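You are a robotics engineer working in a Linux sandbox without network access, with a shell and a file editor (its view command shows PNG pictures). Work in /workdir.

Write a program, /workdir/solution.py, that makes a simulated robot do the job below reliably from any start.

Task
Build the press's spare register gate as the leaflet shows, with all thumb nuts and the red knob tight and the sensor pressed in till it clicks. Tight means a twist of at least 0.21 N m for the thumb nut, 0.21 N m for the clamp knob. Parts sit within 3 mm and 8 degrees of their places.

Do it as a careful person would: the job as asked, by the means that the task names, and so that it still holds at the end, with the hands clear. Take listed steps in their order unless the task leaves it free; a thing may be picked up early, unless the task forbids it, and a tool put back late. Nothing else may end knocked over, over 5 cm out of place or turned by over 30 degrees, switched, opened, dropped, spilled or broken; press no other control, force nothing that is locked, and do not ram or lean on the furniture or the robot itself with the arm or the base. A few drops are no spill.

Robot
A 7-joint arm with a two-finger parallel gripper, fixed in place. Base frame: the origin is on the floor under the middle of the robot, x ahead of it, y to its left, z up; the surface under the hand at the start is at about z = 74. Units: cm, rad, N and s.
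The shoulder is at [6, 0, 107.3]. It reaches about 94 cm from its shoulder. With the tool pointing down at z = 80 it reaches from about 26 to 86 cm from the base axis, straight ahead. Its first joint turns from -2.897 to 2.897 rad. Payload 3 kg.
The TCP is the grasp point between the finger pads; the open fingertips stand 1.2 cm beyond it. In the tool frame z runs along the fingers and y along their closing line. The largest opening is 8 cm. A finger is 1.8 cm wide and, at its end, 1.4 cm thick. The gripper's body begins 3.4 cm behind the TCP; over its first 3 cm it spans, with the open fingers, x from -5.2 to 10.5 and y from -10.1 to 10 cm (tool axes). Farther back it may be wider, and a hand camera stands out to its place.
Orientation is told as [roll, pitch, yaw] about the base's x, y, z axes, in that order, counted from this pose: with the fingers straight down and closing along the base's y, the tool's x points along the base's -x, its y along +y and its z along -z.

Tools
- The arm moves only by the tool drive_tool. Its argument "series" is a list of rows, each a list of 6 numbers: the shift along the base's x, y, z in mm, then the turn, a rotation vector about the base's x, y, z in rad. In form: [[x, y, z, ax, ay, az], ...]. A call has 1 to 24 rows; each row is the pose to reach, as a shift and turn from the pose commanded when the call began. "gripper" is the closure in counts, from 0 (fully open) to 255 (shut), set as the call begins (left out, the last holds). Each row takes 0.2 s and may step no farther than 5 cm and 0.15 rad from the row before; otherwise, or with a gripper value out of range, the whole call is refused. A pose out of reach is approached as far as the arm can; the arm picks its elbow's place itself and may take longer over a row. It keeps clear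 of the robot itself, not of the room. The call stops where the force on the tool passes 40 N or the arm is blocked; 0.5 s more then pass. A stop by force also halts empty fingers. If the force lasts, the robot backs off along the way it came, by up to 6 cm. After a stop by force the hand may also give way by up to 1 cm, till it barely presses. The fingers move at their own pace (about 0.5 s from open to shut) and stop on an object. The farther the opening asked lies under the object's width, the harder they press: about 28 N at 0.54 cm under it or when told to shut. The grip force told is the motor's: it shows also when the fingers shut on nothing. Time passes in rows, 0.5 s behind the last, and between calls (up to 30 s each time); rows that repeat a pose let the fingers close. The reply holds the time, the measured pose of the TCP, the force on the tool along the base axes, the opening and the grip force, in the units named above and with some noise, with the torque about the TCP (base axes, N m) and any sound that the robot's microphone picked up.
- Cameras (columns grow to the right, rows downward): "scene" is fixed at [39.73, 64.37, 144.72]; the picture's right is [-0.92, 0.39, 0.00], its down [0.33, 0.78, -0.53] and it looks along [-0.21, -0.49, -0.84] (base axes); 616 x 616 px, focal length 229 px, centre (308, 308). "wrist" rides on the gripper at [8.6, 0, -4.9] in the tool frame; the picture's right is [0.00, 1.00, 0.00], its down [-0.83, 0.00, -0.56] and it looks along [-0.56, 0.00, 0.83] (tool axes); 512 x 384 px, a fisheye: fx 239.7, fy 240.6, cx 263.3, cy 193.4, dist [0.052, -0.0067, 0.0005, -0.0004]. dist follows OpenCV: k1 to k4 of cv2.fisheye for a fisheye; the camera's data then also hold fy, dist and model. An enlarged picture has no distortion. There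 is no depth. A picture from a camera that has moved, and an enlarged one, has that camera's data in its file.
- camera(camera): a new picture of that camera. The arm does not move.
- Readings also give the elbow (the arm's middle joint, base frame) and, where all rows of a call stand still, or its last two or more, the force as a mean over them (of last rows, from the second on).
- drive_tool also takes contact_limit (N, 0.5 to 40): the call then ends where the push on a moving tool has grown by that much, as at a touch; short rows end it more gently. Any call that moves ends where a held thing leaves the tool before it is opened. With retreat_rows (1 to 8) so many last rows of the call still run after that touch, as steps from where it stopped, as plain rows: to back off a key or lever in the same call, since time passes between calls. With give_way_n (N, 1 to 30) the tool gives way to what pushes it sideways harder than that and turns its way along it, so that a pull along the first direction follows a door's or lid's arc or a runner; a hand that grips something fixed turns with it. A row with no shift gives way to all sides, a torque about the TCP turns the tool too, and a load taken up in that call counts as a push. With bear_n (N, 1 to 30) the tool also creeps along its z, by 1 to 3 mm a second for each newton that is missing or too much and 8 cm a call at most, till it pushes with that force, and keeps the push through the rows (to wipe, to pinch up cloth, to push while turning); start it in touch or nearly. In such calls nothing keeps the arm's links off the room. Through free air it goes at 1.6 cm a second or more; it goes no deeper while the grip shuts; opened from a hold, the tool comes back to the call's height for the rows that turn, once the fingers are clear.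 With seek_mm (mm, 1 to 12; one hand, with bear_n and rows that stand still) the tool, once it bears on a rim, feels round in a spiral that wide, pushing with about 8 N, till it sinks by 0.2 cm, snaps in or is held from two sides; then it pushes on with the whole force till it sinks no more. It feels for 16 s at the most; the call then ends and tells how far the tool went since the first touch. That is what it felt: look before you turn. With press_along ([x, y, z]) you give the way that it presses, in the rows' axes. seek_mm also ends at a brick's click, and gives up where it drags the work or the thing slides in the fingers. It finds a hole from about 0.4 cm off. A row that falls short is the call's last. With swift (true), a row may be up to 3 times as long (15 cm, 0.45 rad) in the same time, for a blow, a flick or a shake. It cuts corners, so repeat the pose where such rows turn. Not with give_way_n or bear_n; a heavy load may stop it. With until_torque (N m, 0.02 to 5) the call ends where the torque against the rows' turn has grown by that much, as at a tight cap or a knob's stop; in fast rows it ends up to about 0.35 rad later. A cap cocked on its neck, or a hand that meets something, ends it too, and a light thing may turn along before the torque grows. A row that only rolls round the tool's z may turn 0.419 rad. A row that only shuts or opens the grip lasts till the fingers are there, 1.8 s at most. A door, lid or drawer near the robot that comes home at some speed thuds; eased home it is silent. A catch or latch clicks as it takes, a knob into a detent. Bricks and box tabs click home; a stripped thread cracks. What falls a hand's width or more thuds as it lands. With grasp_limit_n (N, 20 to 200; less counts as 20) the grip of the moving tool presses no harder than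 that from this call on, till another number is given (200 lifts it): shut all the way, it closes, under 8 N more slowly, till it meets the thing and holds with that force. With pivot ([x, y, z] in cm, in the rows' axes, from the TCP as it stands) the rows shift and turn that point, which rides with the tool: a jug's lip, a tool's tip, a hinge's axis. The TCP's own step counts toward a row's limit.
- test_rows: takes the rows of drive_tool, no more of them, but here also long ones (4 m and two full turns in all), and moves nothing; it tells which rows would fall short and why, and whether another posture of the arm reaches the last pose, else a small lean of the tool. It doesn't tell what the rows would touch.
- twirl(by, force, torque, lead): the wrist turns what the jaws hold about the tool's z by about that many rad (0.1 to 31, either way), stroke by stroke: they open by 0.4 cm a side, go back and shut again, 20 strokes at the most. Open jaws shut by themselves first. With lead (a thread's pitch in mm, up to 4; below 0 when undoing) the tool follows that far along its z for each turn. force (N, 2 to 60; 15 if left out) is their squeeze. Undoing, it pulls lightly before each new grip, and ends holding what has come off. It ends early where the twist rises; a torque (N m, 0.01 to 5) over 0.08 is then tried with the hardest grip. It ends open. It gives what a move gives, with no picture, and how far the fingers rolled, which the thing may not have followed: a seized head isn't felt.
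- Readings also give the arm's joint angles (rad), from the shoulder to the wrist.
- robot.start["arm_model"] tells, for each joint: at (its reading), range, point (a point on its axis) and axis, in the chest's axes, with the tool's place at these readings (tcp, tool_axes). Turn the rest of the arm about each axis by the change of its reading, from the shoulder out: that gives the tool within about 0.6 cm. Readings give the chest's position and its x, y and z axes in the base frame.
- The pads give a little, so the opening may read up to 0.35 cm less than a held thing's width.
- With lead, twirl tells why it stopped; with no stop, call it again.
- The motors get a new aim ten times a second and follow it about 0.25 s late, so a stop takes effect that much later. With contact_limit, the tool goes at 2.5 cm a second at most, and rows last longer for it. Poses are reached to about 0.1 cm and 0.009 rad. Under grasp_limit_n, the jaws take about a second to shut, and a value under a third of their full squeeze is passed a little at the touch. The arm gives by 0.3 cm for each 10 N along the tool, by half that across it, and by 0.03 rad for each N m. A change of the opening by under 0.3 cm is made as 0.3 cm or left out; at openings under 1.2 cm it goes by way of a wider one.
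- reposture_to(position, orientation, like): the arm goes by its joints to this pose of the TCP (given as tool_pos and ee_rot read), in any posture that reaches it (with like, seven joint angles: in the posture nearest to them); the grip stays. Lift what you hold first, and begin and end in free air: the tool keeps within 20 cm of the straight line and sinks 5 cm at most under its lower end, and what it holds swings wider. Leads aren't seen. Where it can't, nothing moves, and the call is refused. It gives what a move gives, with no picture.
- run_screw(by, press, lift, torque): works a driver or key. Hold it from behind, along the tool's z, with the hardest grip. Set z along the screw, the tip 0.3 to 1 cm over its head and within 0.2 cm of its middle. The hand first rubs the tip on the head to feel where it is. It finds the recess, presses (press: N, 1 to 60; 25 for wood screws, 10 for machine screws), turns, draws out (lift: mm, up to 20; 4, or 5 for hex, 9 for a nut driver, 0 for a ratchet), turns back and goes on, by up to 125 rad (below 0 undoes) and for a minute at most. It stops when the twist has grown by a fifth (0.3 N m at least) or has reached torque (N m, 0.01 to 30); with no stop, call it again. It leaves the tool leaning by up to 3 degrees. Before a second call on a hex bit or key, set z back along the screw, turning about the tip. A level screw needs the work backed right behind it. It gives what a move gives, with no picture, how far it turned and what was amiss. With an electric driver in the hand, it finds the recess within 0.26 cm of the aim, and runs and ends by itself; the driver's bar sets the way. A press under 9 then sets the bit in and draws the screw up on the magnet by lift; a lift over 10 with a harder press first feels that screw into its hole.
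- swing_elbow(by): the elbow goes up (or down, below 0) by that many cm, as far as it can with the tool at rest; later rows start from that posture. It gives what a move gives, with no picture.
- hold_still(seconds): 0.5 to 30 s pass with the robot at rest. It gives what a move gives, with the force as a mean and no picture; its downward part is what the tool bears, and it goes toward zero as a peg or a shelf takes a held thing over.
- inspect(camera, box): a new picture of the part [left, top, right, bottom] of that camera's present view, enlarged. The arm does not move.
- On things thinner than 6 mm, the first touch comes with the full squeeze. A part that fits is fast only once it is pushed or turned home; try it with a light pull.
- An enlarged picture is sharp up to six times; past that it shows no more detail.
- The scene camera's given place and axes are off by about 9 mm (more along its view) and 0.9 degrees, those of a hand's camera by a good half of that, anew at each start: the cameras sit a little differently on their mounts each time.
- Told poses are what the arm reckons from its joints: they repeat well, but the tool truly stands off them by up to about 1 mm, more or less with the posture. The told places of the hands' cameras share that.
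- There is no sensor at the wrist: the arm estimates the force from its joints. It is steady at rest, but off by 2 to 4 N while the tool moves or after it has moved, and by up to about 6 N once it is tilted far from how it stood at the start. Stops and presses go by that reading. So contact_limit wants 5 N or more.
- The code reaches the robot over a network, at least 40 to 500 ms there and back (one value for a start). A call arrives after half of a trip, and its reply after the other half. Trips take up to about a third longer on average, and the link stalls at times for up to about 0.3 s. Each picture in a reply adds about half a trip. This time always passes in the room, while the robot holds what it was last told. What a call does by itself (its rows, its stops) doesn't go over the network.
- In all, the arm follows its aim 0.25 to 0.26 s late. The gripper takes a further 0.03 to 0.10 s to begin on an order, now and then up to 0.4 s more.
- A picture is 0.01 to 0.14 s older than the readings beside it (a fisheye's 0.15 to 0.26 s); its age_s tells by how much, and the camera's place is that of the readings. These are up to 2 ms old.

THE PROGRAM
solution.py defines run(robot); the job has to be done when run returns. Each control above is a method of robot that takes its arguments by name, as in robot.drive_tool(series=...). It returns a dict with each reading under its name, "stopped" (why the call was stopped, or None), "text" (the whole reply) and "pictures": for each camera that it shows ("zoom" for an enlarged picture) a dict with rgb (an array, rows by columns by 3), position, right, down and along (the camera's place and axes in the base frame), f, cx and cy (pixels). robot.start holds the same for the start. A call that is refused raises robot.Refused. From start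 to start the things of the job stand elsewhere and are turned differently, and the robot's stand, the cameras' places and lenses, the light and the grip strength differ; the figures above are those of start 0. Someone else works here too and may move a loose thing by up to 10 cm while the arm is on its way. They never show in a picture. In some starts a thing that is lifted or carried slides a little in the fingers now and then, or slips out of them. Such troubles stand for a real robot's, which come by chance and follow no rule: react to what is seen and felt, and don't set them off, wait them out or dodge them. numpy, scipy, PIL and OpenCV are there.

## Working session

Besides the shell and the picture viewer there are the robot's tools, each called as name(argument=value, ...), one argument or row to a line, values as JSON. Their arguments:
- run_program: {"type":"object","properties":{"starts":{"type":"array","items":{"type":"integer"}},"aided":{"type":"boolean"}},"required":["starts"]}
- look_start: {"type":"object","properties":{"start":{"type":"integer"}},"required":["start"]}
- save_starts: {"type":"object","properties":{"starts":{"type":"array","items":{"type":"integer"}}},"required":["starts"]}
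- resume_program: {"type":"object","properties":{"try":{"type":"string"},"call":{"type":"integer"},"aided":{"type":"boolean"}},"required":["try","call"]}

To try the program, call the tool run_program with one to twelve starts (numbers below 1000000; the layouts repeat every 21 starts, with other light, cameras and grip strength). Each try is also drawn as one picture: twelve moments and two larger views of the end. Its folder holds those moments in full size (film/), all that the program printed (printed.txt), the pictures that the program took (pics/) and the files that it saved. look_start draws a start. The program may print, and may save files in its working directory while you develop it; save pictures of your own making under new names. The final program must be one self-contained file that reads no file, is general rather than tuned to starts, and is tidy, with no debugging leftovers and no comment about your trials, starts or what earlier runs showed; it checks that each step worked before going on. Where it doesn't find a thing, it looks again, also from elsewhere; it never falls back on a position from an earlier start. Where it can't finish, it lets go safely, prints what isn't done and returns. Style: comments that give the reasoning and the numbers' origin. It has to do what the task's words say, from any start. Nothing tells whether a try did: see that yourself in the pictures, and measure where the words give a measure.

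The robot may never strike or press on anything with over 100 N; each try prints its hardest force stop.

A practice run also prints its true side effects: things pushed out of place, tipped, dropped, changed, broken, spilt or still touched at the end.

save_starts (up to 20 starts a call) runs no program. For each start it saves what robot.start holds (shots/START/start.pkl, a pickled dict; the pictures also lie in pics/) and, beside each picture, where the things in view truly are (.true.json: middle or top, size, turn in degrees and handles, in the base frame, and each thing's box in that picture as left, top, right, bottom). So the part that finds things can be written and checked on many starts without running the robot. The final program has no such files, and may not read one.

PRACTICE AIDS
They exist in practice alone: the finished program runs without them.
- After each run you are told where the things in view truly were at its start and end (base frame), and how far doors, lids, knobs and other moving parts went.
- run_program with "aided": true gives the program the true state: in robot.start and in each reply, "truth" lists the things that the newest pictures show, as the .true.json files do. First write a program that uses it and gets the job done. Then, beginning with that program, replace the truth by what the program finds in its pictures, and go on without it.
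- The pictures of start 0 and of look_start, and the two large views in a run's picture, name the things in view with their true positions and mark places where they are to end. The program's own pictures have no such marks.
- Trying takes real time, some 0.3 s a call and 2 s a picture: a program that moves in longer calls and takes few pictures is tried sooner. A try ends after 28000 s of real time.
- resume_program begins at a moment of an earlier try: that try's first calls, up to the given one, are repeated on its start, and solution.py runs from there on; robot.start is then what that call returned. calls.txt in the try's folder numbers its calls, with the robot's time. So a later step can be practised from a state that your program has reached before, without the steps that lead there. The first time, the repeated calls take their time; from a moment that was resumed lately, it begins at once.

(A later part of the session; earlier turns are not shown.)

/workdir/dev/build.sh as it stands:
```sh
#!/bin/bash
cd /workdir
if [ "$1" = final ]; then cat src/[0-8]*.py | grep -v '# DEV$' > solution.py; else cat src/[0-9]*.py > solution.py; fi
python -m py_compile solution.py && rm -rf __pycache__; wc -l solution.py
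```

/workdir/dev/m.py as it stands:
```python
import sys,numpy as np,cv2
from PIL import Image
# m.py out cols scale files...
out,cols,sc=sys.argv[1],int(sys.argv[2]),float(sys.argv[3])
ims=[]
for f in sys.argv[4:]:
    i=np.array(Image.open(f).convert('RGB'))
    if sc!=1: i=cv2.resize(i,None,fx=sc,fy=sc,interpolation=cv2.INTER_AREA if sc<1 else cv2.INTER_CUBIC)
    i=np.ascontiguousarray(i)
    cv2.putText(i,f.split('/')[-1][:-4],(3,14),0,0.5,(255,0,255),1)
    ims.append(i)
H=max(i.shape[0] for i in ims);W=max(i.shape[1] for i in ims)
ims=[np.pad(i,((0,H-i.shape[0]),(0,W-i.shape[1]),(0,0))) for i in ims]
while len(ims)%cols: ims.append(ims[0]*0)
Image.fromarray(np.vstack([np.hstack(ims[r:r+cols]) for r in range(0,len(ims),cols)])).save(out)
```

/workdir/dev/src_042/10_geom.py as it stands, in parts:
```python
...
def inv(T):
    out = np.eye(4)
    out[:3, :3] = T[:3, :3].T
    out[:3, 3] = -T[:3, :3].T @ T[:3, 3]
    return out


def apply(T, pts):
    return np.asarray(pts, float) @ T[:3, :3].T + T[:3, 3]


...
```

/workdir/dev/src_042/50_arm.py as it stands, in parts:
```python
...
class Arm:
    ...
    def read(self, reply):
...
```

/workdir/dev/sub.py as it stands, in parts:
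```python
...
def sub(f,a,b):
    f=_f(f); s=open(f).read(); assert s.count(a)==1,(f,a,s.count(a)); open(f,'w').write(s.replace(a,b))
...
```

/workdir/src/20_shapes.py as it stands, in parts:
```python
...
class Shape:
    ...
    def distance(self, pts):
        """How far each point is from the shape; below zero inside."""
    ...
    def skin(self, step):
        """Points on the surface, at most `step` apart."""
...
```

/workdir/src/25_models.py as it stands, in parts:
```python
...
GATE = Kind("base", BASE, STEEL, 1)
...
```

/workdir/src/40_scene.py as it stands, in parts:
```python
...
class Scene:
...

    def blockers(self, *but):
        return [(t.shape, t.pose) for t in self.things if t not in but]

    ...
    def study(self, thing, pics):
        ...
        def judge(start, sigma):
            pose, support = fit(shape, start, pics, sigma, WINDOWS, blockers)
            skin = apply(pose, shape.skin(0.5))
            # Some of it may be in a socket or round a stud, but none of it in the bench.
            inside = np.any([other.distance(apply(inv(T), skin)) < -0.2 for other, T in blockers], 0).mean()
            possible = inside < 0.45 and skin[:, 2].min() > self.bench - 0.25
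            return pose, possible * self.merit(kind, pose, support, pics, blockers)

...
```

```bash
cd /workdir && cat src/20_shapes* | sed -n 1,119p && cat dev/sub.py
```

```text
# ---------------------------------------------------------------- shapes and their outlines
class Shape:
    """Boxes, round rods and marks on upward faces, in a thing's own frame."""

    def __init__(self, boxes=(), rods=(), rings=(), lines=(), hidden=(), slack=-0.02, bevel=0.0):
        self.boxes = [np.array(b, float).reshape(3, 2) for b in boxes]    # x0 x1 y0 y1 z0 z1
        self.rods = [tuple(map(float, r)) for r in rods]                  # x y radius z0 z1
        self.rings = list(rings)                                          # x y z radius
        self.lines = [np.array(l, float).reshape(2, 3) for l in lines]    # both ends
        self.hidden = [np.array(b, float).reshape(3, 2) for b in hidden]  # hide things, show no edges
        self.slack = slack                                                # margin when it hides others
        self.bevel = bevel                                                # radius of the boxes' edges
        self.solids = np.array(self.boxes + self.hidden
                               + [[(x - r, x + r), (y - r, y + r), (z0, z1)] for x, y, r, z0, z1 in self.rods])
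        self.low, self.high = self.solids[:, :, 0].min(0), self.solids[:, :, 1].max(0)
        self.middle = (self.low + self.high) / 2
        self.size = norm(self.high - self.low)

    def outline(self, eye, step):
        """Points about `step` apart, and their tangents, on the edges that face the eye."""
        pts, tans, insets = [], [], []

        def edge(a, b, inset=(0, 0, 0)):
            n = max(2, int(round(norm(b - a) / step)))
            pts.append(a + np.outer((np.arange(n) + 0.5) / n, b - a))
            tans.append(np.tile(unit(b - a), (n, 1)))
            insets.append(np.tile(inset, (n, 1)))

        def ring(x, y, z, r, whole):
            n = max(10, int(round(2 * np.pi * r / step)))
            a = (np.arange(n) + 0.5) * 2 * np.pi / n
            c, s = np.cos(a), np.sin(a)
            keep = np.full(n, True) if whole else (eye[0] - x) * c + (eye[1] - y) * s > r
            pts.append(np.c_[x + r * c, y + r * s, np.full(n, z)][keep])
            tans.append(np.c_[-s, c, 0 * c][keep])
            insets.append(0 * tans[-1])

        for box, k, ends in itertools.product(self.boxes, range(3), ([0, 0], [0, 1], [1, 0], [1, 1])):
            faces, outward = [(k + 1) % 3, (k + 2) % 3], 2 * np.array(ends) - 1
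            a, b, inset = np.zeros((3, 3))
            a[faces] = b[faces] = box[faces, ends]
            a[k], b[k] = box[k]
            ahead = (eye - a)[faces] * outward
            if ahead.max() > 0:
                # A rounded edge shows at its middle, or where the line of sight grazes it.
                inset[faces] = self.bevel * outward * (unit((1, 1) if ahead.min() > 0 else np.abs(ahead[::-1])) - 1)
                edge(a, b, inset)
        for x, y, r, z0, z1 in self.rods:
            ring(x, y, z1, r, eye[2] > z1)
            ring(x, y, z0, r, eye[2] < z0)
            away = np.hypot(eye[0] - x, eye[1] - y)
            if away > 1.05 * r:
                for side in (-1, 1):
                    a = np.arctan2(eye[1] - y, eye[0] - x) + side * np.arccos(r / away)
                    edge(np.array([x + r * np.cos(a), y + r * np.sin(a), z0]),
                         np.array([x + r * np.cos(a), y + r * np.sin(a), z1]))
        for x, y, z, r in self.rings:
            if eye[2] > z:
                ring(x, y, z, r, True)
        for a, b in self.lines:
            if eye[2] > min(a[2], b[2]):
                edge(a, b)
        seen = ~self.hides(np.vstack(pts), eye)
        return (np.vstack(pts) + np.vstack(insets))[seen], np.vstack(tans)[seen]

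    def hides(self, pts, eye, grow=-0.02):
        """Which of the points lie behind the shape, grown by `grow`, for this eye."""
        d = eye - pts
        d = np.where(np.abs(d) < 1e-9, 1e-9, d)
        hit = np.zeros(len(pts), bool)
        for box in self.boxes + self.hidden:
            t0, t1 = (box[:, 0] - grow - pts) / d, (box[:, 1] + grow - pts) / d
            hit |= np.maximum(np.minimum(t0, t1).max(1), 0) < np.minimum(np.maximum(t0, t1).min(1), 1)
        a = (d[:, :2] ** 2).sum(1)
        for x, y, r, z0, z1 in self.rods:
            o = pts[:, :2] - (x, y)
            mid = -(o * d[:, :2]).sum(1) / a
            half = np.sqrt(np.maximum(mid ** 2 - ((o ** 2).sum(1) - (r + grow) ** 2) / a, 0))
            t0, t1 = (z0 - grow - pts[:, 2]) / d[:, 2], (z1 + grow - pts[:, 2]) / d[:, 2]
            hit |= (np.maximum(np.maximum(mid - half, np.minimum(t0, t1)), 0)
                    < np.minimum(np.minimum(mid + half, np.maximum(t0, t1)), 1))
        return hit

    def distance(self, pts):
        """How far each point is from the shape; below zero inside."""
        best = np.full(len(pts), np.inf)
        for box in self.boxes + self.hidden:
            out = np.abs(pts - box.mean(1)) - (box[:, 1] - box[:, 0]) / 2
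            best = np.minimum(best, norm(np.maximum(out, 0), axis=1) + np.minimum(out.max(1), 0))
        for x, y, r, z0, z1 in self.rods:
            side, end = np.hypot(pts[:, 0] - x, pts[:, 1] - y) - r, np.abs(pts[:, 2] - (z0 + z1) / 2) - (z1 - z0) / 2
            best = np.minimum(best, np.hypot(np.maximum(side, 0), np.maximum(end, 0))
                              + np.minimum(np.maximum(side, end), 0))
        return best

    @functools.cache
    def skin(self, step):
        """Points on the surface, at most `step` apart."""
        def ticks(a, b):
            return np.linspace(a, b, int(np.ceil((b - a) / step)) + 1)

        pts = []
        for box in self.boxes + self.hidden:
            grid = np.stack(np.meshgrid(*(ticks(*ends) for ends in box)), -1).reshape(-1, 3)
            pts.append(grid[((grid == box[:, 0]) | (grid == box[:, 1])).any(1)])
        for x, y, r, z0, z1 in self.rods:
            for radius in ticks(0, r):
                a = np.linspace(0, 2 * np.pi, max(8, int(8 * radius / step)), endpoint=False)
                pts += [np.c_[x + radius * np.cos(a), y + radius * np.sin(a), 0 * a + z]
                        for z in (ticks(z0, z1) if radius == r else (z0, z1))]
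        pts = np.unique(np.vstack(pts), axis=0)
        return pts[self.distance(pts) > -0.01]


def rectangle(x0, x1, y0, y1, z):
    c = [(x0, y0, z), (x1, y0, z), (x1, y1, z), (x0, y1, z)]
    return [(c[k], c[(k + 1) % 4]) for k in range(4)]
import glob
def _f(f): return glob.glob(('/workdir/src/'+f if '/' not in f else f)+'*')[0]
def sub(f,a,b):
    f=_f(f); s=open(f).read(); assert s.count(a)==1,(f,a,s.count(a)); open(f,'w').write(s.replace(a,b))
def between_(f,a,b,new):
    """replace from marker a up to (not including) marker b (None: end of file)"""
    f=_f(f); s=open(f).read(); i=s.index(a); j=s.index(b,i) if b else len(s); open(f,'w').write(s[:i]+new+s[j:])
```

```bash
cd /workdir && cat src/50_arm* && cat src/55_grasp*
```

```text
# ---------------------------------------------------------------- the arm
class Trouble(Exception):
    """A step did not work out."""


class Lost(Trouble):
    """The part for a step is nowhere to be seen."""


def polar(T):
    """A tool pose as bearing, radius, height, yaw against the bearing, and lean (two numbers).

    Paths that are straight in these keep off the robot and inside the range of its last joint,
    which allows a yaw of -2.08 to 3.65 against the bearing.
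    """
    upright = T @ DOWN
    axis = np.cross((0, 0, 1), upright[:3, 2])
    lean = axis * np.arctan2(norm(axis), upright[2, 2]) / max(norm(axis), 1e-9)
    yaw = yaw_of(turn(*-lean) @ upright)
    bearing = np.arctan2(T[1, 3], T[0, 3] - SHOULDER[0])
    return np.array([bearing, norm(T[:2, 3] - SHOULDER[:2]), T[2, 3], wrap(yaw - bearing - 0.785) + 0.785,
                     *apply(turn(z=-yaw), lean)[:2]])


def unpolar(v):
    bearing, radius, z, yaw, *lean = v
    return (shift(SHOULDER[0] + radius * np.cos(bearing), radius * np.sin(bearing), z)
            @ turn(z=bearing + yaw) @ turn(*lean) @ DOWN)


def counts(opening):
    """The opening falls evenly from 8 cm at 0 counts to none at 255."""
    return int(np.clip(255 * (1 - opening / 8.05), 0, 255))


class Arm:
    def __init__(self, robot):
        self.robot = robot
        model = robot.start["arm_model"]
        chest = np.array(robot.start["chest position"])
        self.at, self.limits = np.array(model["at"]), np.array(model["range"])
        self.points, self.axes = np.array(model["point"]) + chest, np.array([unit(a) for a in model["axis"]])
        self.sounds = []
        self.read(robot.start)
        self.home = self.tool           # the tool's pose at the readings self.at
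        self.aim, self.trust = self.tool, 0
        self.mount = np.eye(4)

    def read(self, reply):
        self.tool = shift(*reply["tool_pos"])
        self.tool[:3, :3] = Rotation.from_euler("xyz", reply["ee_rot"]).as_matrix() @ DOWN[:3, :3]
        self.joints, self.elbow, self.opening = reply["joint angles"], reply["elbow"], reply["gripper_width"]
        self.squeeze = reply["gripper_force"]  # DEV
        self.force, self.torque = np.array(reply["ft_force"]), np.array(reply["torque"])  # DEV
        self.stopped = reply["stopped"]
        self.sounds += [line for line in reply["text"].splitlines() if line.startswith("heard")]

    def drive(self, poses, **options):
        rows = [between(self.aim, T) * (10, 10, 10, 1, 1, 1) for T in poses]
        try:
            self.read(self.robot.drive_tool(series=np.round(rows, 5).tolist(), **options))
        except self.robot.Refused as refusal:
            raise Trouble(f"a move was refused: {refusal}")
        self.aim = poses[-1]
        if self.stopped or "bear_n" in options:
            self.aim, self.trust = self.tool, 0

    def follow(self, poses, **options):
        """Drives through the poses, one row each; tells whether it got to the end.

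        Rows count from the commanded pose, which is not told.  The measured pose scatters
        round it by half a millimetre, so a running mean of the difference keeps track of it.
        """
        poses = line(self.aim, poses[0], 4.5) + list(poses[1:])
        for k in range(0, len(poses), 24):
            self.drive(poses[k:k + 24], **options)
            off = between(self.aim, self.tool)
            if self.stopped or norm(off[:3]) > 2.5:
                self.aim, self.trust = self.tool, 0
                return False
            self.trust = 1 if norm(off[:3]) > 0.2 or norm(off[3:]) > 0.02 else min(self.trust + 1, 4)
            self.aim = moved(self.aim, off / self.trust)
        return True

    def glide(self, goal, step=1.5, rest=0, **options):
        """A straight move; `rest` rows at its end let the arm come to a stand."""
        return self.follow(line(self.aim, goal, step) + [goal] * rest, **options)

    def rise(self, by, step=1.0, **options):
        return self.glide(shift(z=by) @ self.aim, step, **options)

    def rolls(self, by, step=0.4):
        """A row in which the fingers move, and then rows that only roll round the tool's z."""
        return [self.aim @ turn(z=a) for a in np.linspace(0, by, int(np.ceil(abs(by) / step)) + 1)]

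    def set_opening(self, opening):
        self.drive([self.aim] * 2, gripper=counts(opening))
        if opening and not self.trust:          # rid of its load, the tool springs to the commanded pose
            self.aim, self.trust = self.tool, 1

    def forward(self, q):
        """For each row of joint angles: the tool's pose, and how it moves with them (a radian counting as 30 cm)."""
        R, t, columns = np.tile(np.eye(3), (len(q), 1, 1)), np.zeros((len(q), 3)), []
        for point, axis, angle in zip(self.points, self.axes, (q - self.at).T):
            columns.append((R @ axis, R @ point + t))
            R = R @ Rotation.from_rotvec(np.outer(angle, axis)).as_matrix()
            t = columns[-1][1] - R @ point
        tools = np.tile(np.eye(4), (len(q), 1, 1))
        tools[:, :3, :3], tools[:, :3, 3] = R @ self.home[:3, :3], R @ self.home[:3, 3] + t
        return tools, np.stack([np.c_[np.cross(a, tools[:, :3, 3] - p) / 30, a] for a, p in columns], -1)

    def posture(self, poses):
        """The joint angles that reach each pose with the elbow up and the wrist unwound, and whether they do."""
        v = np.array([polar(T) for T in poses])
        q = np.c_[v[:, 0], np.tile((0.4, 0, 1.7, 0, 1.04), (len(v), 1)), -v[:, 3]]
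        for _ in range(16):
            tools, J = self.forward(q)
            error = np.c_[(poses - tools)[:, :3, 3] / 30,
                          Rotation.from_matrix(poses[:, :3, :3] @ tools[:, :3, :3].transpose(0, 2, 1)).as_rotvec()]
            Jt = J.transpose(0, 2, 1)
            step = (Jt @ np.linalg.solve(J @ Jt + 0.003 * np.eye(6), error[..., None]))[..., 0]
            q = q + step / np.maximum(1, np.abs(step).max(1, keepdims=True) / 0.5)
        return q, norm(error, axis=1) < 0.01

    def slack(self, poses):
        """How far (rad) the joints stay from their limits at each pose; below zero out of reach."""
        q, reached = self.posture(poses)
        limits = self.limits.copy()
        limits[3, 0] = 0.5              # the elbow is straight at 0.47, and the arm is at its longest
        return np.where(reached, np.minimum(q - limits[:, 0], limits[:, 1] - q).min(1), -1.0)

    def wound(self):
        """How far (rad) the shoulder has wandered from its usual posture, as it does over many moves."""
        return np.abs(self.joints - self.posture(self.tool[None])[0][0])[:3].max()

    def reposture(self, pose):
        """Goes to the pose by the joints, into the usual posture; tells whether the arm found a way."""
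        angles = Rotation.from_matrix((pose @ DOWN)[:3, :3]).as_euler("xyz")
        try:
            self.read(self.robot.reposture_to(position=pose[:3, 3].tolist(), orientation=angles.tolist(),
                                              like=self.posture(pose[None])[0][0].tolist()))
        except self.robot.Refused:
            return False
        self.aim, self.trust = self.tool, 0
        return True

    def unwind(self):
        """Takes the usual posture again, high over the bench, if there is a way to it.

        A wound wrist bends by only 33 degrees, so the hand rises in line with the forearm where it has to.
        """
        self.rise(BENCH + 36 - self.aim[2, 3], 3)
        for _ in range(15):
            if self.aim[2, 3] < BENCH + 33:
                toward = np.cross(self.aim[:3, 2], unit(self.aim[:3, 3] - self.elbow))
                self.follow([moved(self.aim, np.r_[0, 0, 3, toward * min(1, 0.12 / (norm(toward) + 1e-6))])])
        usual = unpolar((polar(self.tool)[0], 50, BENCH + 38, 0, 0, 0))
        # Where that is too wide a swing, the joints first unwind with the tool in its place.
        if not self.reposture(usual) and self.reposture(shift(z=2) @ self.tool):
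            self.reposture(usual)

    def picture(self, point=None, radius=None):
        """A wrist picture enlarged round that point, or as wide as an enlarged one can be."""
        centre, half = np.array([263.0, 192.0]), 190
        if point is not None:
            q = apply(inv(self.tool @ CAMERA @ self.mount), point)
            half = int(np.clip(240 * radius / norm(q), 45, 190))
            centre = np.clip(fisheye(q, LENS) * 240 + centre, half, np.array([512, 384]) - half)
        box = [int(c + s * half) for s in (-1, 1) for c in centre]
        return self.develop(self.robot.inspect(camera="wrist", box=box)["pictures"]["zoom"])

    def develop(self, data):
        # The camera's place is taken from the tool's, so that both share any offset of the readings.
        pic = Picture(data, self.tool @ CAMERA, self.mount)
        pic.hand = [(hand_shape(round(self.opening, 1)), self.tool)]
        return pic


# ---------------------------------------------------------------- choosing a grasp
# Where the pads may take each part: the point between them, the part's axis along which they
# close (3: between x and y), the width there, and a price for holding it badly.  A price of POOR or more only serves
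# to move the part to a better spot.
POOR = 2.0
HOLDS = {
    BAR: [((x, 0, 1.0), 1, 2.8, price) for x, price in ((0, 0), (1, 0.4), (-1, 0.4), (2, 1.2), (-2, 1.2), (4, POOR),
                                                        (-4, POOR), (7, 3), (-7, 3))] + [((0, 0, 0.7), 2, 1.4, POOR)],
    FINGER: [((0, 0, 2.8), 1, 0.8, 0), ((0, 0, 3.3), 1, 0.8, 0.3), ((0, 0, 2.8), 0, 2.0, 0.4),
             ((0, 0, 2), 0, 2.0, POOR), ((0, 0, 2), 2, 4.0, POOR)],
    NUT: [((0, 0, 1.0), 1, 2.8, 0), ((0, 0, 0.8), 2, 1.6, POOR)],
    BLOCK: [((0, 0, 2.75), 1, 1.68, 0), ((0, 0, 3.05), 1, 1.68, 0.3), ((0, 0, 1.7), 1, 1.68, POOR),
            ((0, 0, 2.25), 2, 4.5, POOR), ((0, 0, 2.75), 3, 2.3, 2.5),
            ((0, 0, 4.1), 1, 0.6, 3), ((0, 0, 4.1), 3, 0.6, 3)],
    SPRING: [((0, 0, 1.1), 1, 1.6, 0), ((0, 0, 1.5), 1, 1.6, 0.3), ((0, 0, 1), 2, 2.0, POOR)],
    BRIDGE: [((0, 2, 0.6), 1, 6.4, 0), ((0, 2.3, 0.6), 0, 2.7, 1.0)]
    + [((x, 0, 0.6), 1, 2.4, POOR) for x in (-2.6, 2.6)],
    SENSOR: [((0, 0, 4.4), 1, 2.2, 0), ((0, 0, 2.78), 2, 5.55, POOR)]
    + [((0, 0, z), 1, 1.08, POOR) for z in (1.8, 1.0)],
    PAD: [((x, 0, 1.3), 1, 1.8, 0.3 * abs(x)) for x in (0, 1.5, -1.5)]
    + [((0, 0, 1.3), 0, 5.0, 0.6), ((0, 0, 1.1), 2, 2.2, POOR)],
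    GUIDE: [((x, 0, 1.0), 1, 2.4, 0.3 * abs(x)) for x in (0, 1.5, -1.5, 2.9, -2.9)]
    + [((0, 0, 0.7), 2, 1.4, POOR), ((0, 0, 0.7), 0, 7.6, POOR)],
    KNOB: [((0, 0, 1.0), 1, 3.2, 0), ((0, 0, 0.8), 2, 1.6, POOR)]}
HOLDS[DRIVE] = HOLDS[PINCH] = [((0, 0, z), 1, 2.4, 0.3 * abs(z)) for z in (0, 1.2, -1.2, 2.5, -2.5)]
MARGINS = (0.1, 0.2, 0.4, 0.8)          # room beside the hand ...
CRAMPED = np.array([1.5, 0.7, 0.2, 0])  # ... and the price of having no more
PLAY = 0.4                              # between each pad and the part on the way down
RELEASE = 0.2                           # and when they let go of it
# Makeshifts for a tight spot: less play, the hand set off to one side (cm), and their prices.
SQUEEZES = [(PLAY, 0, 0), (0.2, 0, 0.7)] + [(play, side * by, price) for side in SIDES for play, by, price
                                            in ((PLAY, 0.35, 0.7), (0.2, 0.35, 1.4), (PLAY, 0.65, 1.5))]
HOVER = 10                              # the height from which the hand comes down on a part
# The hand can pitch by 45 degrees one way and 30 the other before it meets the bench.  A fallen part
# is therefore stood up 15 degrees short, and settles by itself: a block tips over only from 25.
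TIP = np.pi / 12
DETOUR = 3.5                            # the price from which it pays to set a part down and take it anew
PAD_POINTS = np.array([(x, 0, z) for x in np.linspace(-0.9, 0.9, 19) for z in np.linspace(-0.7, 1.2, 20)])

# The tool's pose in the part's frame, and where the part is set down on its way (None: in its seat).
Plan = collections.namedtuple("Plan", "price thing width play grasp stage")


@functools.cache
def symmetries(kind):
    spins = [turn(z=a) for a in np.linspace(0, 2 * np.pi, kind.spins or 24, endpoint=False)]
    if kind in (BLOCK, SENSOR, NUT, KNOB):
        return np.array(spins)
    middle = shift(z=kind.shape.middle[2])
    return np.array(spins + [s @ middle @ turn(y=np.pi) @ inv(middle) for s in spins])


@functools.cache
def grasps(kind):
    """(price, width, the tool's pose in the part's frame), with the hand pitched every 15 degrees."""
    out = []
    # How far the point lies beyond the TCP, and the price of that.  The drive roller goes so deep between
    # the tables that only the last of the fingers fits beside it; a shallow grip helps to turn a low part over.
    depths = [(0.75, 0)] if kind is DRIVE else [(0.5, 0), (0.85, POOR)]
    for (point, axis, width, price), (depth, extra) in itertools.product(HOLDS[kind], depths):
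        closing = (turn(z=np.pi / 2), np.eye(4), turn(x=np.pi / 2), turn(z=np.pi / 4))[axis]
        ways = (0, np.pi) if kind.spins == 1 or axis == 2 else (0,)
        for way, pitch in itertools.product(ways, np.arange(-11, 13) * np.pi / 12):
            tool = shift(*point) @ closing @ turn(y=pitch) @ turn(z=way) @ DOWN @ shift(z=-depth)
            out.append((max(price, extra) + extra / 4, width, tool))
    return out


def lean_price(tools):
    """The hand may lean by up to 0.9 rad, though less on the camera's side, and little across the jaws."""
    lean = np.arccos(np.clip(-tools[:, 2, 2], -1, 1))
    across = np.abs(tools[:, 2, 1])
    return np.where((lean < 0.9) & (across < 0.55), 1.5 * lean ** 2 + across, np.inf)


def bite(kind, width, grasp):
    """How widely (cm, rms) the pads touch the part."""
    gap = kind.shape.distance(apply(grasp, PAD_POINTS + (0, width / 2, 0)))
    pts = PAD_POINTS[gap < min(gap.min(), 0.1) + 0.02]
    return norm(pts.std(0)) if len(pts) > 5 else 0.0


class Planner:
    def __init__(self, arm, scene, thing):
        self.arm, self.scene, self.thing, self.kind = arm, scene, thing, thing.kind
        self.reliefs = {}

    def gaps(self, pose, tools, opening):
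        spot = tuple(np.round(apply(pose, self.kind.shape.middle)))
        if spot not in self.reliefs:
            self.reliefs[spot] = Relief(self.scene, np.array(spot), 0.1, MARGINS, [self.thing])
        return self.reliefs[spot].gaps(tools, hand_points(round(opening, 1)))

    def reach_price(self, tools):
        slack = np.minimum(*self.arm.slack(np.vstack([tools, shift(z=HOVER) @ tools])).reshape(2, -1))
        return np.where(slack > 0.1, 2 * np.maximum(0.4 - slack, 0), np.inf)

    def leaning(self, pose, grasp):
        return lean_price(pose @ symmetries(self.kind) @ grasp).min()

    def options(self, pose, grasp, near):
        """The turns of the part into itself that leave the hand upright enough, and their prices."""
        turns = symmetries(self.kind)
        price = lean_price(pose @ turns @ grasp)
        turns, price = turns[price < np.inf], price[price < np.inf]
        # Of equally good ones, the one that needs least turning of the hand.
        return turns, price + 0.03 * np.abs([polar(T)[3] - polar(near)[3] for T in pose @ turns @ grasp])

    def pick(self, pose, width, grasp, aside):
        """The price of taking the part at that pose, the pads' play, and the grasp, turned and raised as need be.

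        With `aside` the pads may also take it off their middle.
        """
        turns, base = self.options(pose, grasp, self.arm.tool)
        best = np.inf, None, None
        if not len(turns):
            return best
        upright = pose @ turns @ grasp
        base = base + self.reach_price(upright)
        for miss in self.scene.misses:
            base += [1.5 * (norm(between(miss, T) * (1, 1, 1, 3, 3, 3)) < 1) for T in upright]
        for play, by, extra in SQUEEZES:
            if base.min() + extra < best[0] and (aside or not by) and width + 2 * play <= 8:
                tools = upright @ shift(x=by)
                gaps = np.minimum(*(self.gaps(pose, T, width + 2 * play) for T in (tools, tools @ shift(z=-2))))
                lift = np.maximum(0.2 - gaps, 0)
                price = base + extra + CRAMPED[:, None] + 2 * lift
                margin, k = np.unravel_index(price.argmin(), price.shape)
                held = inv(pose) @ shift(z=lift[margin, k]) @ tools[k]
                hold = bite(self.kind, width, held)
                price = price[margin, k] + 8 * max(0.38 - hold, 0)
                if hold > 0.2 and price < best[0]:
                    best = price, play, held
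        return best

    def settles(self, pose, rest, hinge):
        """Whether the part, let go tipped about that axis, falls to that rest: its middle has to be over its foot."""
        skin, middle = self.kind.shape.skin(0.5), self.kind.shape.middle
        heights = apply(rest, skin)[:, 2]
        foot = (skin[heights < heights.min() + 0.05] - middle) @ pose[:3, :3].T @ np.cross(hinge, (0, 0, 1))
        return foot.min() < -0.15 and foot.max() > 0.15

    def place(self, goal, width, grasp, near, tips=(0,)):
        """The price of setting the part down at the goal, and its pose against the goal as it is let go."""
        best, skin = (np.inf, None), self.kind.shape.skin(1.0)
        for tip in tips:
            turns, price = self.options(goal, grasp @ turn(y=tip), near)
            if len(turns):
                tools = goal @ turns @ grasp @ turn(y=tip)
                foot = apply(goal, skin)[:, 2].min()
                tools[:, 2, 3] += [foot - apply(T @ inv(grasp), skin)[:, 2].min() for T in tools]
                if tip:
                    price += [0 if self.settles(T @ inv(grasp), goal @ S, T[:3, 1]) else np.inf
                              for T, S in zip(tools, turns)]
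                gaps = self.gaps(goal, tools, width + 2 * RELEASE)
                price += np.where(gaps > 0.05, CRAMPED[:, None] + 4 * np.maximum(0.2 - gaps, 0), np.inf).min(0)
                price += self.reach_price(tools) + 6 * abs(tip)
                if price.min() < best[0]:
                    best = price.min(), inv(goal) @ tools[price.argmin()] @ inv(grasp)
        return best

    def arc(self, goal, width, grasp):
        """The longest clockwise stroke of the hand round a stud: its price, the nut's turn at its start, its length."""
        if grasp[2, 2] > -0.997:        # a leaning hand cannot roll about the stud
            return np.inf, None, 0
        step = 0.1
        turns = np.array([turn(z=a) for a in np.arange(3.5, -1.95, -step) - polar(goal @ grasp)[3]])
        tools = goal @ turns @ grasp
        free = (self.gaps(goal, tools, width + 2 * PLAY) > 0.12) & (self.reach_price(tools) < np.inf)
        best = np.inf, None, 0
        for cramped, row in zip(CRAMPED[1:], free[1:]):
            for clear, run in itertools.groupby(range(len(row)), row.__getitem__):
                run = list(run)
                n = min(len(run) - 1, 30)
                if clear and n > 6 and cramped + 1 / (n * step) < best[0]:
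                    best = cramped + 1 / (n * step), turns[run[(len(run) - n) // 2]], n * step
        return best

    def carry(self, start, goal, final=True):
        """The cheapest way to bring the part from one pose to the other with one grasp, or None."""
        screwed, tips = final and self.kind in SCREWED, (0,) if final else (0, TIP, -TIP)
        options = []                    # each with the least that it can cost, so that most need no closer look
        for price, width, grasp in grasps(self.kind):
            if (price < POOR or not final) and not (screwed and grasp[2, 2] > -0.99):
                leaning = min(self.leaning(goal, grasp @ turn(y=tip)) for tip in tips)
                options.append((price + self.leaning(start, grasp) + leaning, price, width, grasp))
        best, limit = None, 9.0 if final else 11.0
        for least, price, width, grasp in sorted(options, key=lambda o: o[0]):
            if least >= limit:
                break
            taking, play, grasp = self.pick(start, width, grasp, not final)
            price += taking
            if price < limit and screwed:
                price += self.arc(goal, width, grasp)[0]
            elif price < limit:
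                price += self.place(goal, width, grasp, start @ grasp, tips)[0]
            if price < limit:
                best, limit = Plan(price, self.thing, width, play, grasp, None if final else goal), price
        return best

    def effort(self, pose):
        """The least price of lifting the part from that pose."""
        best = np.inf
        for price, width, grasp in sorted(grasps(self.kind), key=lambda g: g[0] + self.leaning(pose, g[2])):
            if price + self.leaning(pose, grasp) < best:
                best = min(best, price + self.pick(pose, width, grasp, True)[0])
        return best

    def stages(self):
        """For each way the part can lie, the roomiest spot on the bench within easy reach."""
        scene, shape = self.scene, self.kind.shape
        spots = apply(scene.base.pose, [(x, y, 0) for x in range(-26, 32, 2) for y in range(-44, 45, 2)])
        spots = spots[[scene.inland(p) > shape.size / 2 + 4 for p in spots]]
        awkward = (0.5 * np.maximum(np.abs(norm(spots[:, :2] - SHOULDER[:2], axis=1) - 50) - 8, 0)
                   + 0.04 * norm(spots - self.thing.middle, axis=1))
        margins = np.array([1.5, 3, 4.5, 6, 8])
        relief = Relief(scene, scene.base.middle, 0.5, margins, [self.thing])
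        found = []
        for rest in self.kind.bench_rests:
            for yaw in self.kind.yaws(rest, 0.8 * shape.size):
                lying = turn(z=yaw_of(scene.base.pose) + yaw) @ rest
                poses = np.array([shift(*p) @ lying for p in spots])
                room = ((relief.gaps(poses, shape.skin(1.5)) > -0.2) * margins[:, None]).max(0)
                if room.any():
                    found.append(poses[np.where(room > 0, room - awkward, -np.inf).argmax()])
        return found

    def cheapest(self, start, stages):
        plans = [self.carry(start, stage, False) for stage in stages]
        return min(filter(None, plans), key=lambda plan: plan.price, default=None)

    def detour(self, goal):
        """The first move of the shortest way to the goal over up to three stages, or None."""
        stages = self.stages()
        ends = [stage for stage in stages if (plan := self.carry(stage, goal)) and plan.price < DETOUR]
        for _ in range(3):
            if plan := self.cheapest(self.thing.pose, ends):
                return plan
            stages = [stage for stage in stages if not any(stage is end for end in ends)]
            ends = [stage for stage in stages if any(self.carry(stage, end, False) for end in ends)]
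        return None

    def behind(self, way, length):
        """For a push along that way: the opening and the tool's first pose, with a fingertip behind the part."""
        thing = self.thing
        skin = apply(thing.pose, thing.shape.skin(0.5))
        foot, top = skin[:, 2].min(), skin[:, 2].max()
        rear = ((thing.middle - skin) @ way)[np.abs(np.cross(thing.middle - skin, way)[:, 2]) < 1.2].max()
        angles = np.meshgrid(np.arange(24) * np.pi / 12, (0, 0.3, -0.3), np.linspace(-0.5, 0.5, 5))
        heading, (yaw, roll, pitch) = np.arctan2(way[1], way[0]), np.reshape(angles, (3, -1))
        turns = np.array([turn(z=heading + c) @ turn(a, b) @ DOWN for c, a, b in zip(yaw, roll, pitch)])
        with_part, without = (Relief(self.scene, thing.middle, 0.1, (0.2,), but) for but in ([], [thing]))
        best = np.inf, None
        # Both fingers shut, or either of them alone; close behind the part, or with room for any turn of the tip.
        for (opening, y), back in itertools.product(((0, 0), (8, 4.7), (8, -4.7)), (1.1, 1.9)):
            tools = shift(*(thing.middle - (rear + back) * way)[:2], foot) @ turns @ shift(0, -y, -1.2)
            lift = np.maximum(0.15 - with_part.gaps(tools, hand_points(opening))[0], 0)
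            for ahead in np.linspace(0, back + length, 12)[1:]:
                low = lift < top - foot - 0.5
                gaps = without.gaps(shift(*ahead * way) @ tools[low], hand_points(opening))[0]
                lift[low] = np.maximum(lift[low], 0.15 - gaps)
            tools[:, 2, 3] += lift
            # A low push with a flat side of an upright finger is the steadiest.
            price = lift + np.hypot(roll, pitch) + 0.5 * np.abs(np.sin(2 * yaw)) + self.reach_price(tools)
            price[lift >= top - foot - 0.5] = np.inf
            if price.min() < best[0]:
                k = price.argmin()
                best = price[k], (opening, tools[k], shift(*(back - 0.8 + length) * way) @ tools[k])
        return best[1]

    def shove(self):
        """A push that slides the part to where it is easiest to take: the opening and the tool's two poses, or None."""
        thing, scene, others = self.thing, self.scene, self.scene.blockers(self.thing)
        snug = min(scene.clearance(thing.shape, thing.pose, others), 0) - 0.15
        here, options = thing.pose, []
        for way in [np.array([np.cos(a), np.sin(a), 0]) for a in np.arange(16) * np.pi / 8]:
            for length in np.arange(0.5, 7, 0.5):
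                pose = shift(*length * way) @ here
                if scene.clearance(thing.shape, pose, others) < snug or scene.inland(thing.middle + length * way) < 4:
                    break
                if length in (1.5, 3.5, 6.5) and (push := self.behind(way, length)):
                    options.append((min(self.effort(pose), 12) - 0.2 * length, push))
        return min(options, key=lambda o: o[0], default=(0, None))[1]
```

```bash
cd /workdir && cp -r src dev/src_044 && python - <<'EOF'
exec(open('dev/sub.py').read())
sub('40','''    def blockers(self, *but):
''','''    def buried(self, kind, pose):
        """Whether a part's middle would be inside the base, as it is when a shadow on the base passes for the part."""
        middle = apply(inv(self.base.pose) @ pose, kind.shape.middle[None])
        return any(core.distance(middle)[0] < 0 for core in GATE.cores)

    def blockers(self, *but):
''')
sub('40','''            possible = inside < 0.45 and skin[:, 2].min() > self.bench - 0.25
''','''            possible = inside < 0.45 and skin[:, 2].min() > self.bench - 0.25 and not self.buried(kind, pose)
''')
EOF
dev/build.sh && python dev/lint.py; sed -n 128,180p runs/044_start47/log.txt | cut -c1-200; ls runs/044_start47 | head -80; cat src/90_dev.py | sed -n 1,114p
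```

```text
2380 solution.py
unused import copyreg
unused import io
unused import os
unused import glob
unused def persistent_id
unused def persistent_load
attrs never read set()
globals never read ['_']
unused local run {'Job', 'real_survey'}
unused local first {'pics'}
[318 640s] STOP stopped in row 11: the held thing left the tool; the commanded pose is now the measured one
[318 644s] PRINT stop finger 3: a move ended early (stopped in row 11: the held thing left the tool)
[326 664s] sits stop finger 3 0.183 0.233 [-0.044  0.024 -0.037] [-0.    -0.005 -0.003] 
[326 664s]   study 0.046 0.021 [-0.62   0.011 -0.053  0.007  0.232  0.024]
[326 664s] verify stop finger [6.765 1.993 4.   ] [6.837 2.053 3.844] [-0. -0.  1.] 0.021 
[341 716s]   study 0.0 0.436 [ 0.034  0.015 -0.335  0.057 -0.165 -0.005]
[341 716s] verify stop finger [ 7.279 14.274  0.409] [ 7.332 14.31   0.52 ] [-0.  1. -0.] 0.436 
[349 744s]   study 0.317 0.239 [-0.221 -0.105 -1.224  0.087 -0.662  0.015]
[349 744s] verify stop finger [ 5.351 14.525  1.607] [ 3.481 14.967  1.996] [-0.785 -0.069 -0.615] 0.317 
[356 774s]   study 0.353 0.107 [ 0.165  0.364  0.109 -0.243  0.232 -0.025]
[356 774s] verify stop finger [-1.439 -8.772  5.599] [ -1.355 -10.92    3.661] [-0.227 -0.239 -0.944] 0.353 
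[370 808s] found stop finger [ 13.29  -32.631   0.607] [ 0.001 -0.001  1.   ] 0.583
[376 827s]   study 0.045 0.033 [-0.18   0.07  -0.     0.011  0.058 -0.019]
[376 827s] verify stop finger [ 13.285 -32.633   2.607] [ 13.113 -32.725   2.797] [ 0. -0.  1.] 0.033 
[383 855s]   study 0.576 0.611 [-0.021  0.003 -0.006 -0.001  0.033 -0.004]
[383 855s] verify stop finger [-12.57   12.956   0.979] [-11.708  12.339   0.403] [ 0.001 -1.    -0.   ] 0.611 
[383 855s] plan stop finger 0.051 [ 77.138 -12.961  76.51 ] pitch 0.059 False
[386 872s] far 0.911 [-0.05   0.139 -0.008  0.    -0.001  0.014]
[388 874s] near 0.971 [-0.054  0.162 -0.037 -0.001  0.001  0.016] low 0.538 
[389 877s] down None [ 0.003 -0.021 -0.014  0.001  0.002  0.001] [ 1.2 -1.   2.5]
[390 879s] shut 0.76 0.8 [ 1.  -0.9  2.4] 32.4
[392 881s] in hand 0.88 [ 0.009 -0.002  0.023] 0.01 0.76 
[394 886s] in hand 0.88 [ 0.009  0.001 -0.014] 0.002 0.76 
[395 886s] carrier [-0.011  0.009  0.042] [-0. -0.  0.]
[397 891s] lowered True [ 0.01   0.075 -0.075 -0.002 -0.001 -0.   ] [-0.1  0.7  2.1]
[400 893s] sits stop finger 3 0.986 0.826 [-0.015  0.024  0.018] [ 0.001 -0.007 -0.001] 
[400 893s] ===== stop finger 4 real 793s
[400 893s] PRINT stop finger 4: no way was found to take the stop finger
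[415 963s]   study 0.611 0.433 [ 0.08   0.937 -0.027  0.006  0.089 -0.   ]
[415 963s] verify stop finger [-12.302   6.315   0.982] [-12.325   4.49    0.92 ] [-0.996 -0.09  -0.005] 0.611 
[415 963s] PRINT stop finger 4: no way was found to take the stop finger
[431 1037s]   study 0.158 0.148 [ 0.06  -0.084 -0.    -0.082 -0.062  0.019]
[431 1037s] verify stop finger [-9.486 14.66   1.581] [-9.287 14.64   1.591] [-1.  0.  0.] 0.148 
[438 1066s]   study 0.19 0.123 [-0.083 -0.067 -0.061  0.051  0.033 -0.004]
[438 1066s] verify stop finger [-8.741 14.649  1.582] [-9.083 14.621  1.709] [-0.998 -0.051  0.033] 0.19 
[445 1094s]   study 0.493 0.504 [-0.002 -0.006  0.012 -0.006  0.    -0.001]
[445 1094s] verify stop finger [-11.649  14.376   2.58 ] [-11.727  12.027   0.517] [-0.  1.  0.] 0.504 
[445 1094s] PRINT stop finger 4: no way was found to take the stop finger
[461 1166s]   study 0.24 0.207 [ 0.199  0.038 -0.421  0.139  0.212  0.046]
[461 1166s] verify stop finger [-2.416 15.186  1.195] [-2.251 15.381  1.183] [-0.  1.  0.] 0.207 
[468 1193s]   study 0.038 0.033 [ 0.389  0.009 -0.324  0.033 -0.161  0.037]
[468 1193s] verify stop finger [-8.265 13.343  0.385] [-8.494 15.014  1.987] [-0. -0.  1.] 0.033 
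[475 1221s]   study 0.334 0.262 [ 0.121 -0.217 -0.146  0.074  0.066  0.032]
[475 1221s] verify stop finger [-12.485   7.793   0.981] [-12.412   7.79    1.098] [-0.995 -0.067 -0.073] 0.334 
[475 1221s] unwind first [-0.124  0.342  0.674  2.393 -1.497  0.284 -1.539]
[491 1259s] found stop finger [ 6.839 14.484  0.608] [-0.  0.  1.] 0.663
[497 1275s]   study 0.222 0.176 [-0.414  0.133  0.03   0.057  0.236  0.033]
[497 1275s] verify stop finger [ 6.836 14.484  2.608] [ 6.41  14.675  2.604] [ 0. -0.  1.] 0.176 
[504 1307s]   study 0.101 0.092 [-0.222  0.325 -0.007  0.072  0.046 -0.053]
[504 1307s] verify stop finger [ 14.556 -37.816   2.606] [ 14.572 -37.454   2.637] [-0. -0.  1.] 0.092 
[511 1334s]   study 0.85 0.837 [-0.004 -0.02  -0.005 -0.008  0.001 -0.002]
[511 1334s] verify stop finger [10.462 -4.855  0.417] [10.228 -6.015  2.076] [ 0.001 -0.001  1.   ] 0.837 
[511 1334s] plan stop finger 2.014 [72.636 18.977 75.995] pitch 15.042 False
calls.txt
film
film.png
log.txt
pics
printed.txt
solution.py
state026.pkl
state080.pkl
state160.pkl
state274.pkl
state291.pkl
state308.pkl
state400.pkl
state530.pkl
state547.pkl
state564.pkl
state581.pkl
state605.pkl
state622.pkl
state639.pkl
state657.pkl
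state716.pkl
state814.pkl
state842.pkl
state859.pkl
state879.pkl
state969.pkl
v031_take.jpg
v035_hand.jpg
v037_hand.jpg
v045_take.jpg
v063_verify.jpg
v068_take.jpg
v072_hand.jpg
v074_hand.jpg
v075_hover.jpg
v080_sits.jpg
v085_take.jpg
v089_hand.jpg
v091_hand.jpg
v092_hover.jpg
v098_sits.jpg
v112_sits.jpg
v125_sits.jpg
v138_sits.jpg
v149_sits.jpg
v158_sits.jpg
v165_take.jpg
v169_hand.jpg
v171_hand.jpg
v172_hover.jpg
v178_sits.jpg
v200_sits.jpg
v221_sits.jpg
v242_sits.jpg
v261_sits.jpg
v272_sits.jpg
v279_take.jpg
v283_hand.jpg
v285_hand.jpg
v286_hover.jpg
v291_sits.jpg
v296_take.jpg
v300_hand.jpg
v302_hand.jpg
v303_hover.jpg
v308_sits.jpg
v313_take.jpg
v317_hand.jpg
v326_sits.jpg
v326_verify.jpg
v341_verify.jpg
v349_verify.jpg
v356_verify.jpg
v376_verify.jpg
v383_verify.jpg
v388_take.jpg
v392_hand.jpg
v394_hand.jpg


# ---- development only
import copyreg, io, os, pickle, time, glob
from PIL import Image
np.set_printoptions(suppress=True, linewidth=220, precision=3)
KINDS = {k.name: k for k in list(globals().values()) if isinstance(k, Kind)}
STATE = dict(calls=0, time=0.0, shown=0, t0=time.time())


_print = print


def note(*a):
    with open("log.txt", "a") as f:
        _print(f"[{STATE['calls']} {STATE['time']:.0f}s]", *[round(float(x), 3) if isinstance(x, (float, np.floating)) else x for x in a], file=f)


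def print(*a, **k):
    _print(*a, **k); note("PRINT", *a)


def truly(thing):
    ts = [t for t in STATE.get("truth") or [] if t["name"] == thing.kind.name]
    if not ts: return ""
    t = min(ts, key=lambda t: norm(t["centre"] - thing.middle))
    return f"T{np.round(t['centre'] - thing.middle, 2)} {t.get('tilt')}"


def show(name, pics, things):
    ims = []
    for p in pics:
        im = p.rgb.copy()
        for t in things:
            P, _ = t.shape.outline(apply(inv(t.pose), p.eye), 4 / p.scale(t.middle))
            W = apply(t.pose, P)
            u = p.project(W[apply(inv(p.pose), W)[:, 2] > 1])
            u = np.round(u[p.inside(u)]).astype(int)
            im[u[:, 1], u[:, 0]] = (255, 0, 255)
        ims.append(im)
    Image.fromarray(np.hstack(ims)).save(f"v{STATE['calls']:03d}_{name}.jpg", quality=92)


class Counting:
    def __init__(self, robot):
        self.inner, self.start, self.Refused = robot, robot.start, robot.Refused

    def __getattr__(self, name):
        def call(**k):
            r = getattr(self.inner, name)(**k)
            STATE["calls"] += 1
            if r.get("truth"): STATE["truth"] = r["truth"]["things"] if isinstance(r["truth"], dict) else r["truth"]
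            for l in r.get("text", "").splitlines():
                if l.startswith("heard"): print(STATE["calls"], l)
            if r.get("stopped") and "as was asked" not in r["stopped"] and "amount asked" not in r["stopped"] and "it sank" not in r["stopped"]: note("STOP", r["stopped"])
            STATE["time"] = r.get("time", STATE["time"])
            return r
        return call


class Saver(pickle.Pickler):
    def persistent_id(self, o):
        if isinstance(o, Kind): return ("kind", o.name)
        if isinstance(o, Shape): return ("shape", next(k.name for k in KINDS.values() if k.shape is o))
        if isinstance(o, Counting): return ("robot", "")
        if isinstance(o, type) and o.__name__ in ("Thing", "Scene", "Arm", "Job", "Plan", "Seat"): return ("class", o.__name__)


def checkpoint(job, name):
    note("=====", name, f"real {time.time() - STATE['t0']:.0f}s")
    with open(f"state{STATE['calls']:03d}.pkl", "wb") as f:
        Saver(f).dump((STATE["calls"], job))


_Job = Job


def load_job(path, robot):
    class Loader(pickle.Unpickler):
        def persistent_load(self, pid):
            return {"kind": lambda n: KINDS[n], "shape": lambda n: KINDS[n].shape, "robot": lambda n: robot,
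                    "class": lambda n: globals()[n]}[pid[0]](pid[1])
    STATE["calls"], job = Loader(open(path, "rb")).load()
    job.arm.__dict__.setdefault("joints", [0]*7); job.__dict__.setdefault("done", set(job.built)); job.__dict__.setdefault("spot", None); job.arm.__dict__.setdefault("sounds", []); job.scene.__dict__.setdefault("misses", []); [t.__dict__.setdefault("escapes", 0) for t in job.scene.things]
    return job


def resumed(job):
    return job


_run = run


def run(robot):
    global resumed, Job
    robot = Counting(robot)
    if "arm_model" not in robot.start or robot.start.get("time", 0) > 0:
        job = load_job(open("/workdir/dev/resume.txt").read().strip(), robot)
        Job = lambda r: job
        job.find_base = lambda: None
        real_survey = job.survey
        def first(pics=()):
            del job.survey, job.find_base
        job.survey = first
    try:
        _run(robot)
    except SystemExit:
        note("exit")
    except Exception:
        import traceback; print(traceback.format_exc()[-900:])
    import resource
    print(f"real {time.time() - STATE['t0']:.0f}s, cpu {time.process_time():.0f}s, {resource.getrusage(0).ru_maxrss // 1024} MB")
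    Job = _Job
```

```bash
cd /workdir && echo /workdir/runs/044_start47/state308.pkl > dev/resume.txt && python dev/m.py view/a.png 1 0.6 runs/044_start47/v511_verify.jpg runs/044_start47/v383_verify.jpg runs/044_start47/v415_verify.jpg
```

```text
(no output)
```

View /workdir/view/a.png

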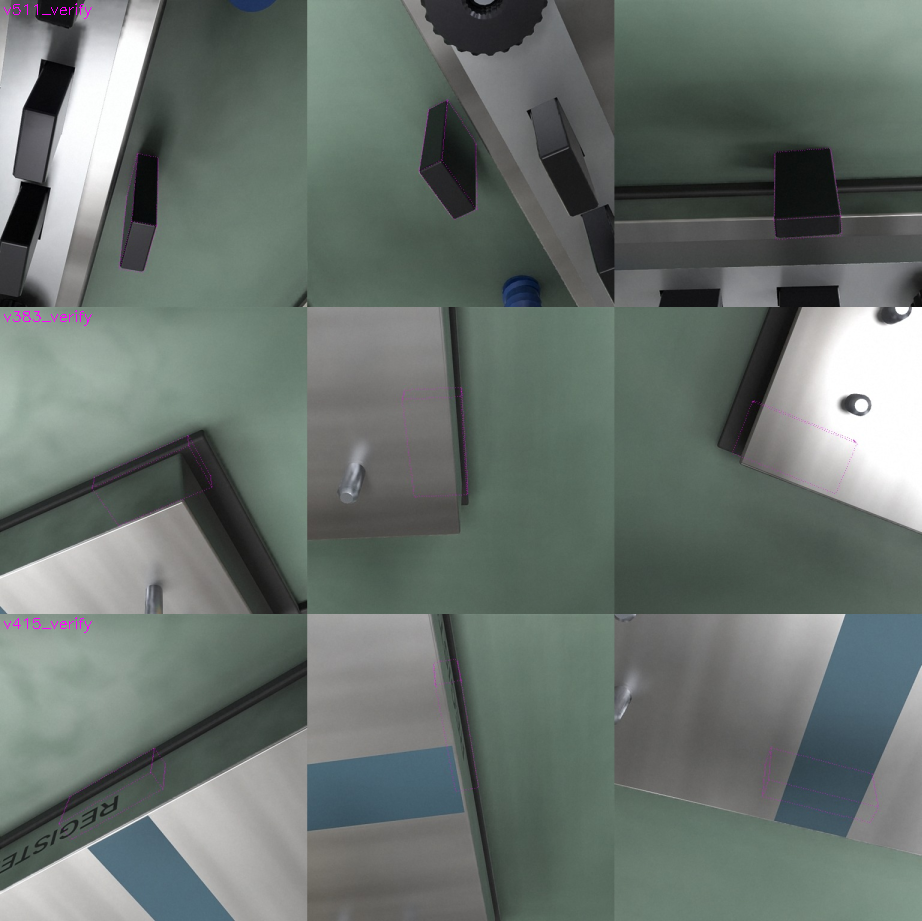

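```bash
cd /workdir && python - <<'EOF'
exec(open('dev/sub.py').read())
sub('40','''"""Whether a part's middle would be inside the base, as it is when a shadow on the base passes for the part."""''',
'''"""Whether a part's middle would be inside the base, whose plate's dark edge can pass for a finger."""''')
EOF
dev/build.sh
```

```text
2380 solution.py
```

resume_program(
  try="044_start47",
  call=308,
)

```text
start 47: the program ran to its end; ended at 2876 s after 626 calls; force stops 0; side effects: none; picture: runs/045_start47/film.png
truly, at the start (base frame, cm): drive roller middle [56.7, 60.2, 76.6], turned 0.0 degrees; pinch roller middle [56.7, 66.2, 76.6], turned 0.0 degrees; bridge bar middle [60.8, 52.5, 74.6], turned 0.0 degrees; head stop bar middle [58.6, 45.0, 74.7], turned -2.0 degrees; stop finger middle [74.8, 3.7, 76.6], turned -82.0 degrees; stop finger middle [75.6, -1.9, 76.6], turned -82.0 degrees; stop finger middle [76.3, -7.4, 76.6], turned -82.0 degrees; stop finger middle [77.1, -13.0, 76.6], turned -82.0 degrees; bearing block middle [59.8, -13.2, 76.2], turned -82.0 degrees; pinch spring middle [49.0, 1.3, 75.0], turned 34.0 degrees; bearing block middle [64.7, 25.6, 76.8], turned 27.0 degrees; pinch spring middle [73.8, 27.1, 75.0], turned 53.0 degrees; side guide middle [43.6, 13.7, 74.7], turned -136.0 degrees; jogger pad middle [56.6, -1.8, 75.1], turned -60.0 degrees; clamp knob middle [44.6, -8.9, 74.8], turned 69.0 degrees; sheet sensor middle [44.7, -16.7, 75.1], turned 35.0 degrees
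truly, at the end (base frame, cm): drive roller middle [56.7, 60.2, 76.6], turned 0.0 degrees; pinch roller middle [56.7, 66.2, 76.6], turned 0.0 degrees; bridge bar middle [60.8, 52.5, 74.6], turned 0.0 degrees; head stop bar middle [69.2, 25.0, 76.7], turned -90.0 degrees; stop finger middle [69.2, 18.9, 78.0], turned -90.0 degrees; stop finger middle [69.3, 22.9, 78.0], turned -90.0 degrees; stop finger middle [72.8, 8.0, 76.0], turned 97.0 degrees; stop finger middle [69.3, 26.9, 78.0], turned -90.0 degrees; bearing block middle [59.8, -13.2, 76.2], turned -82.0 degrees; bearing block middle [62.4, 3.1, 76.3], turned 45.0 degrees; pinch spring middle [73.8, 27.1, 75.0], turned 53.0 degrees; side guide middle [43.6, 13.7, 74.7], turned -136.0 degrees; jogger pad middle [56.6, -1.8, 75.1], turned -60.0 degrees; thumb nut middle [51.7, -11.7, 74.8], turned -57.0 degrees; thumb nut middle [69.2, 35.8, 78.2], turned -37.0 degrees; thumb nut middle [85.6, -17.9, 74.8], turned 109.0 degrees
318 heard: thud
stop finger 3: a move ended early (stopped in row 11: the held thing left the tool)
stop finger 4: no stop finger is in sight
stop finger 4: no stop finger is in sight
Stopped: the stop finger 4 failed 2 times.
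Not done: stop finger 4, drive roller, pinch roller, left block, right block, left spring, right spring, bridge bar, left bridge nut, right bridge nut, sheet sensor, jogger pad, side guide, clamp knob.
real 2098s, cpu 630s, 266 MB
```

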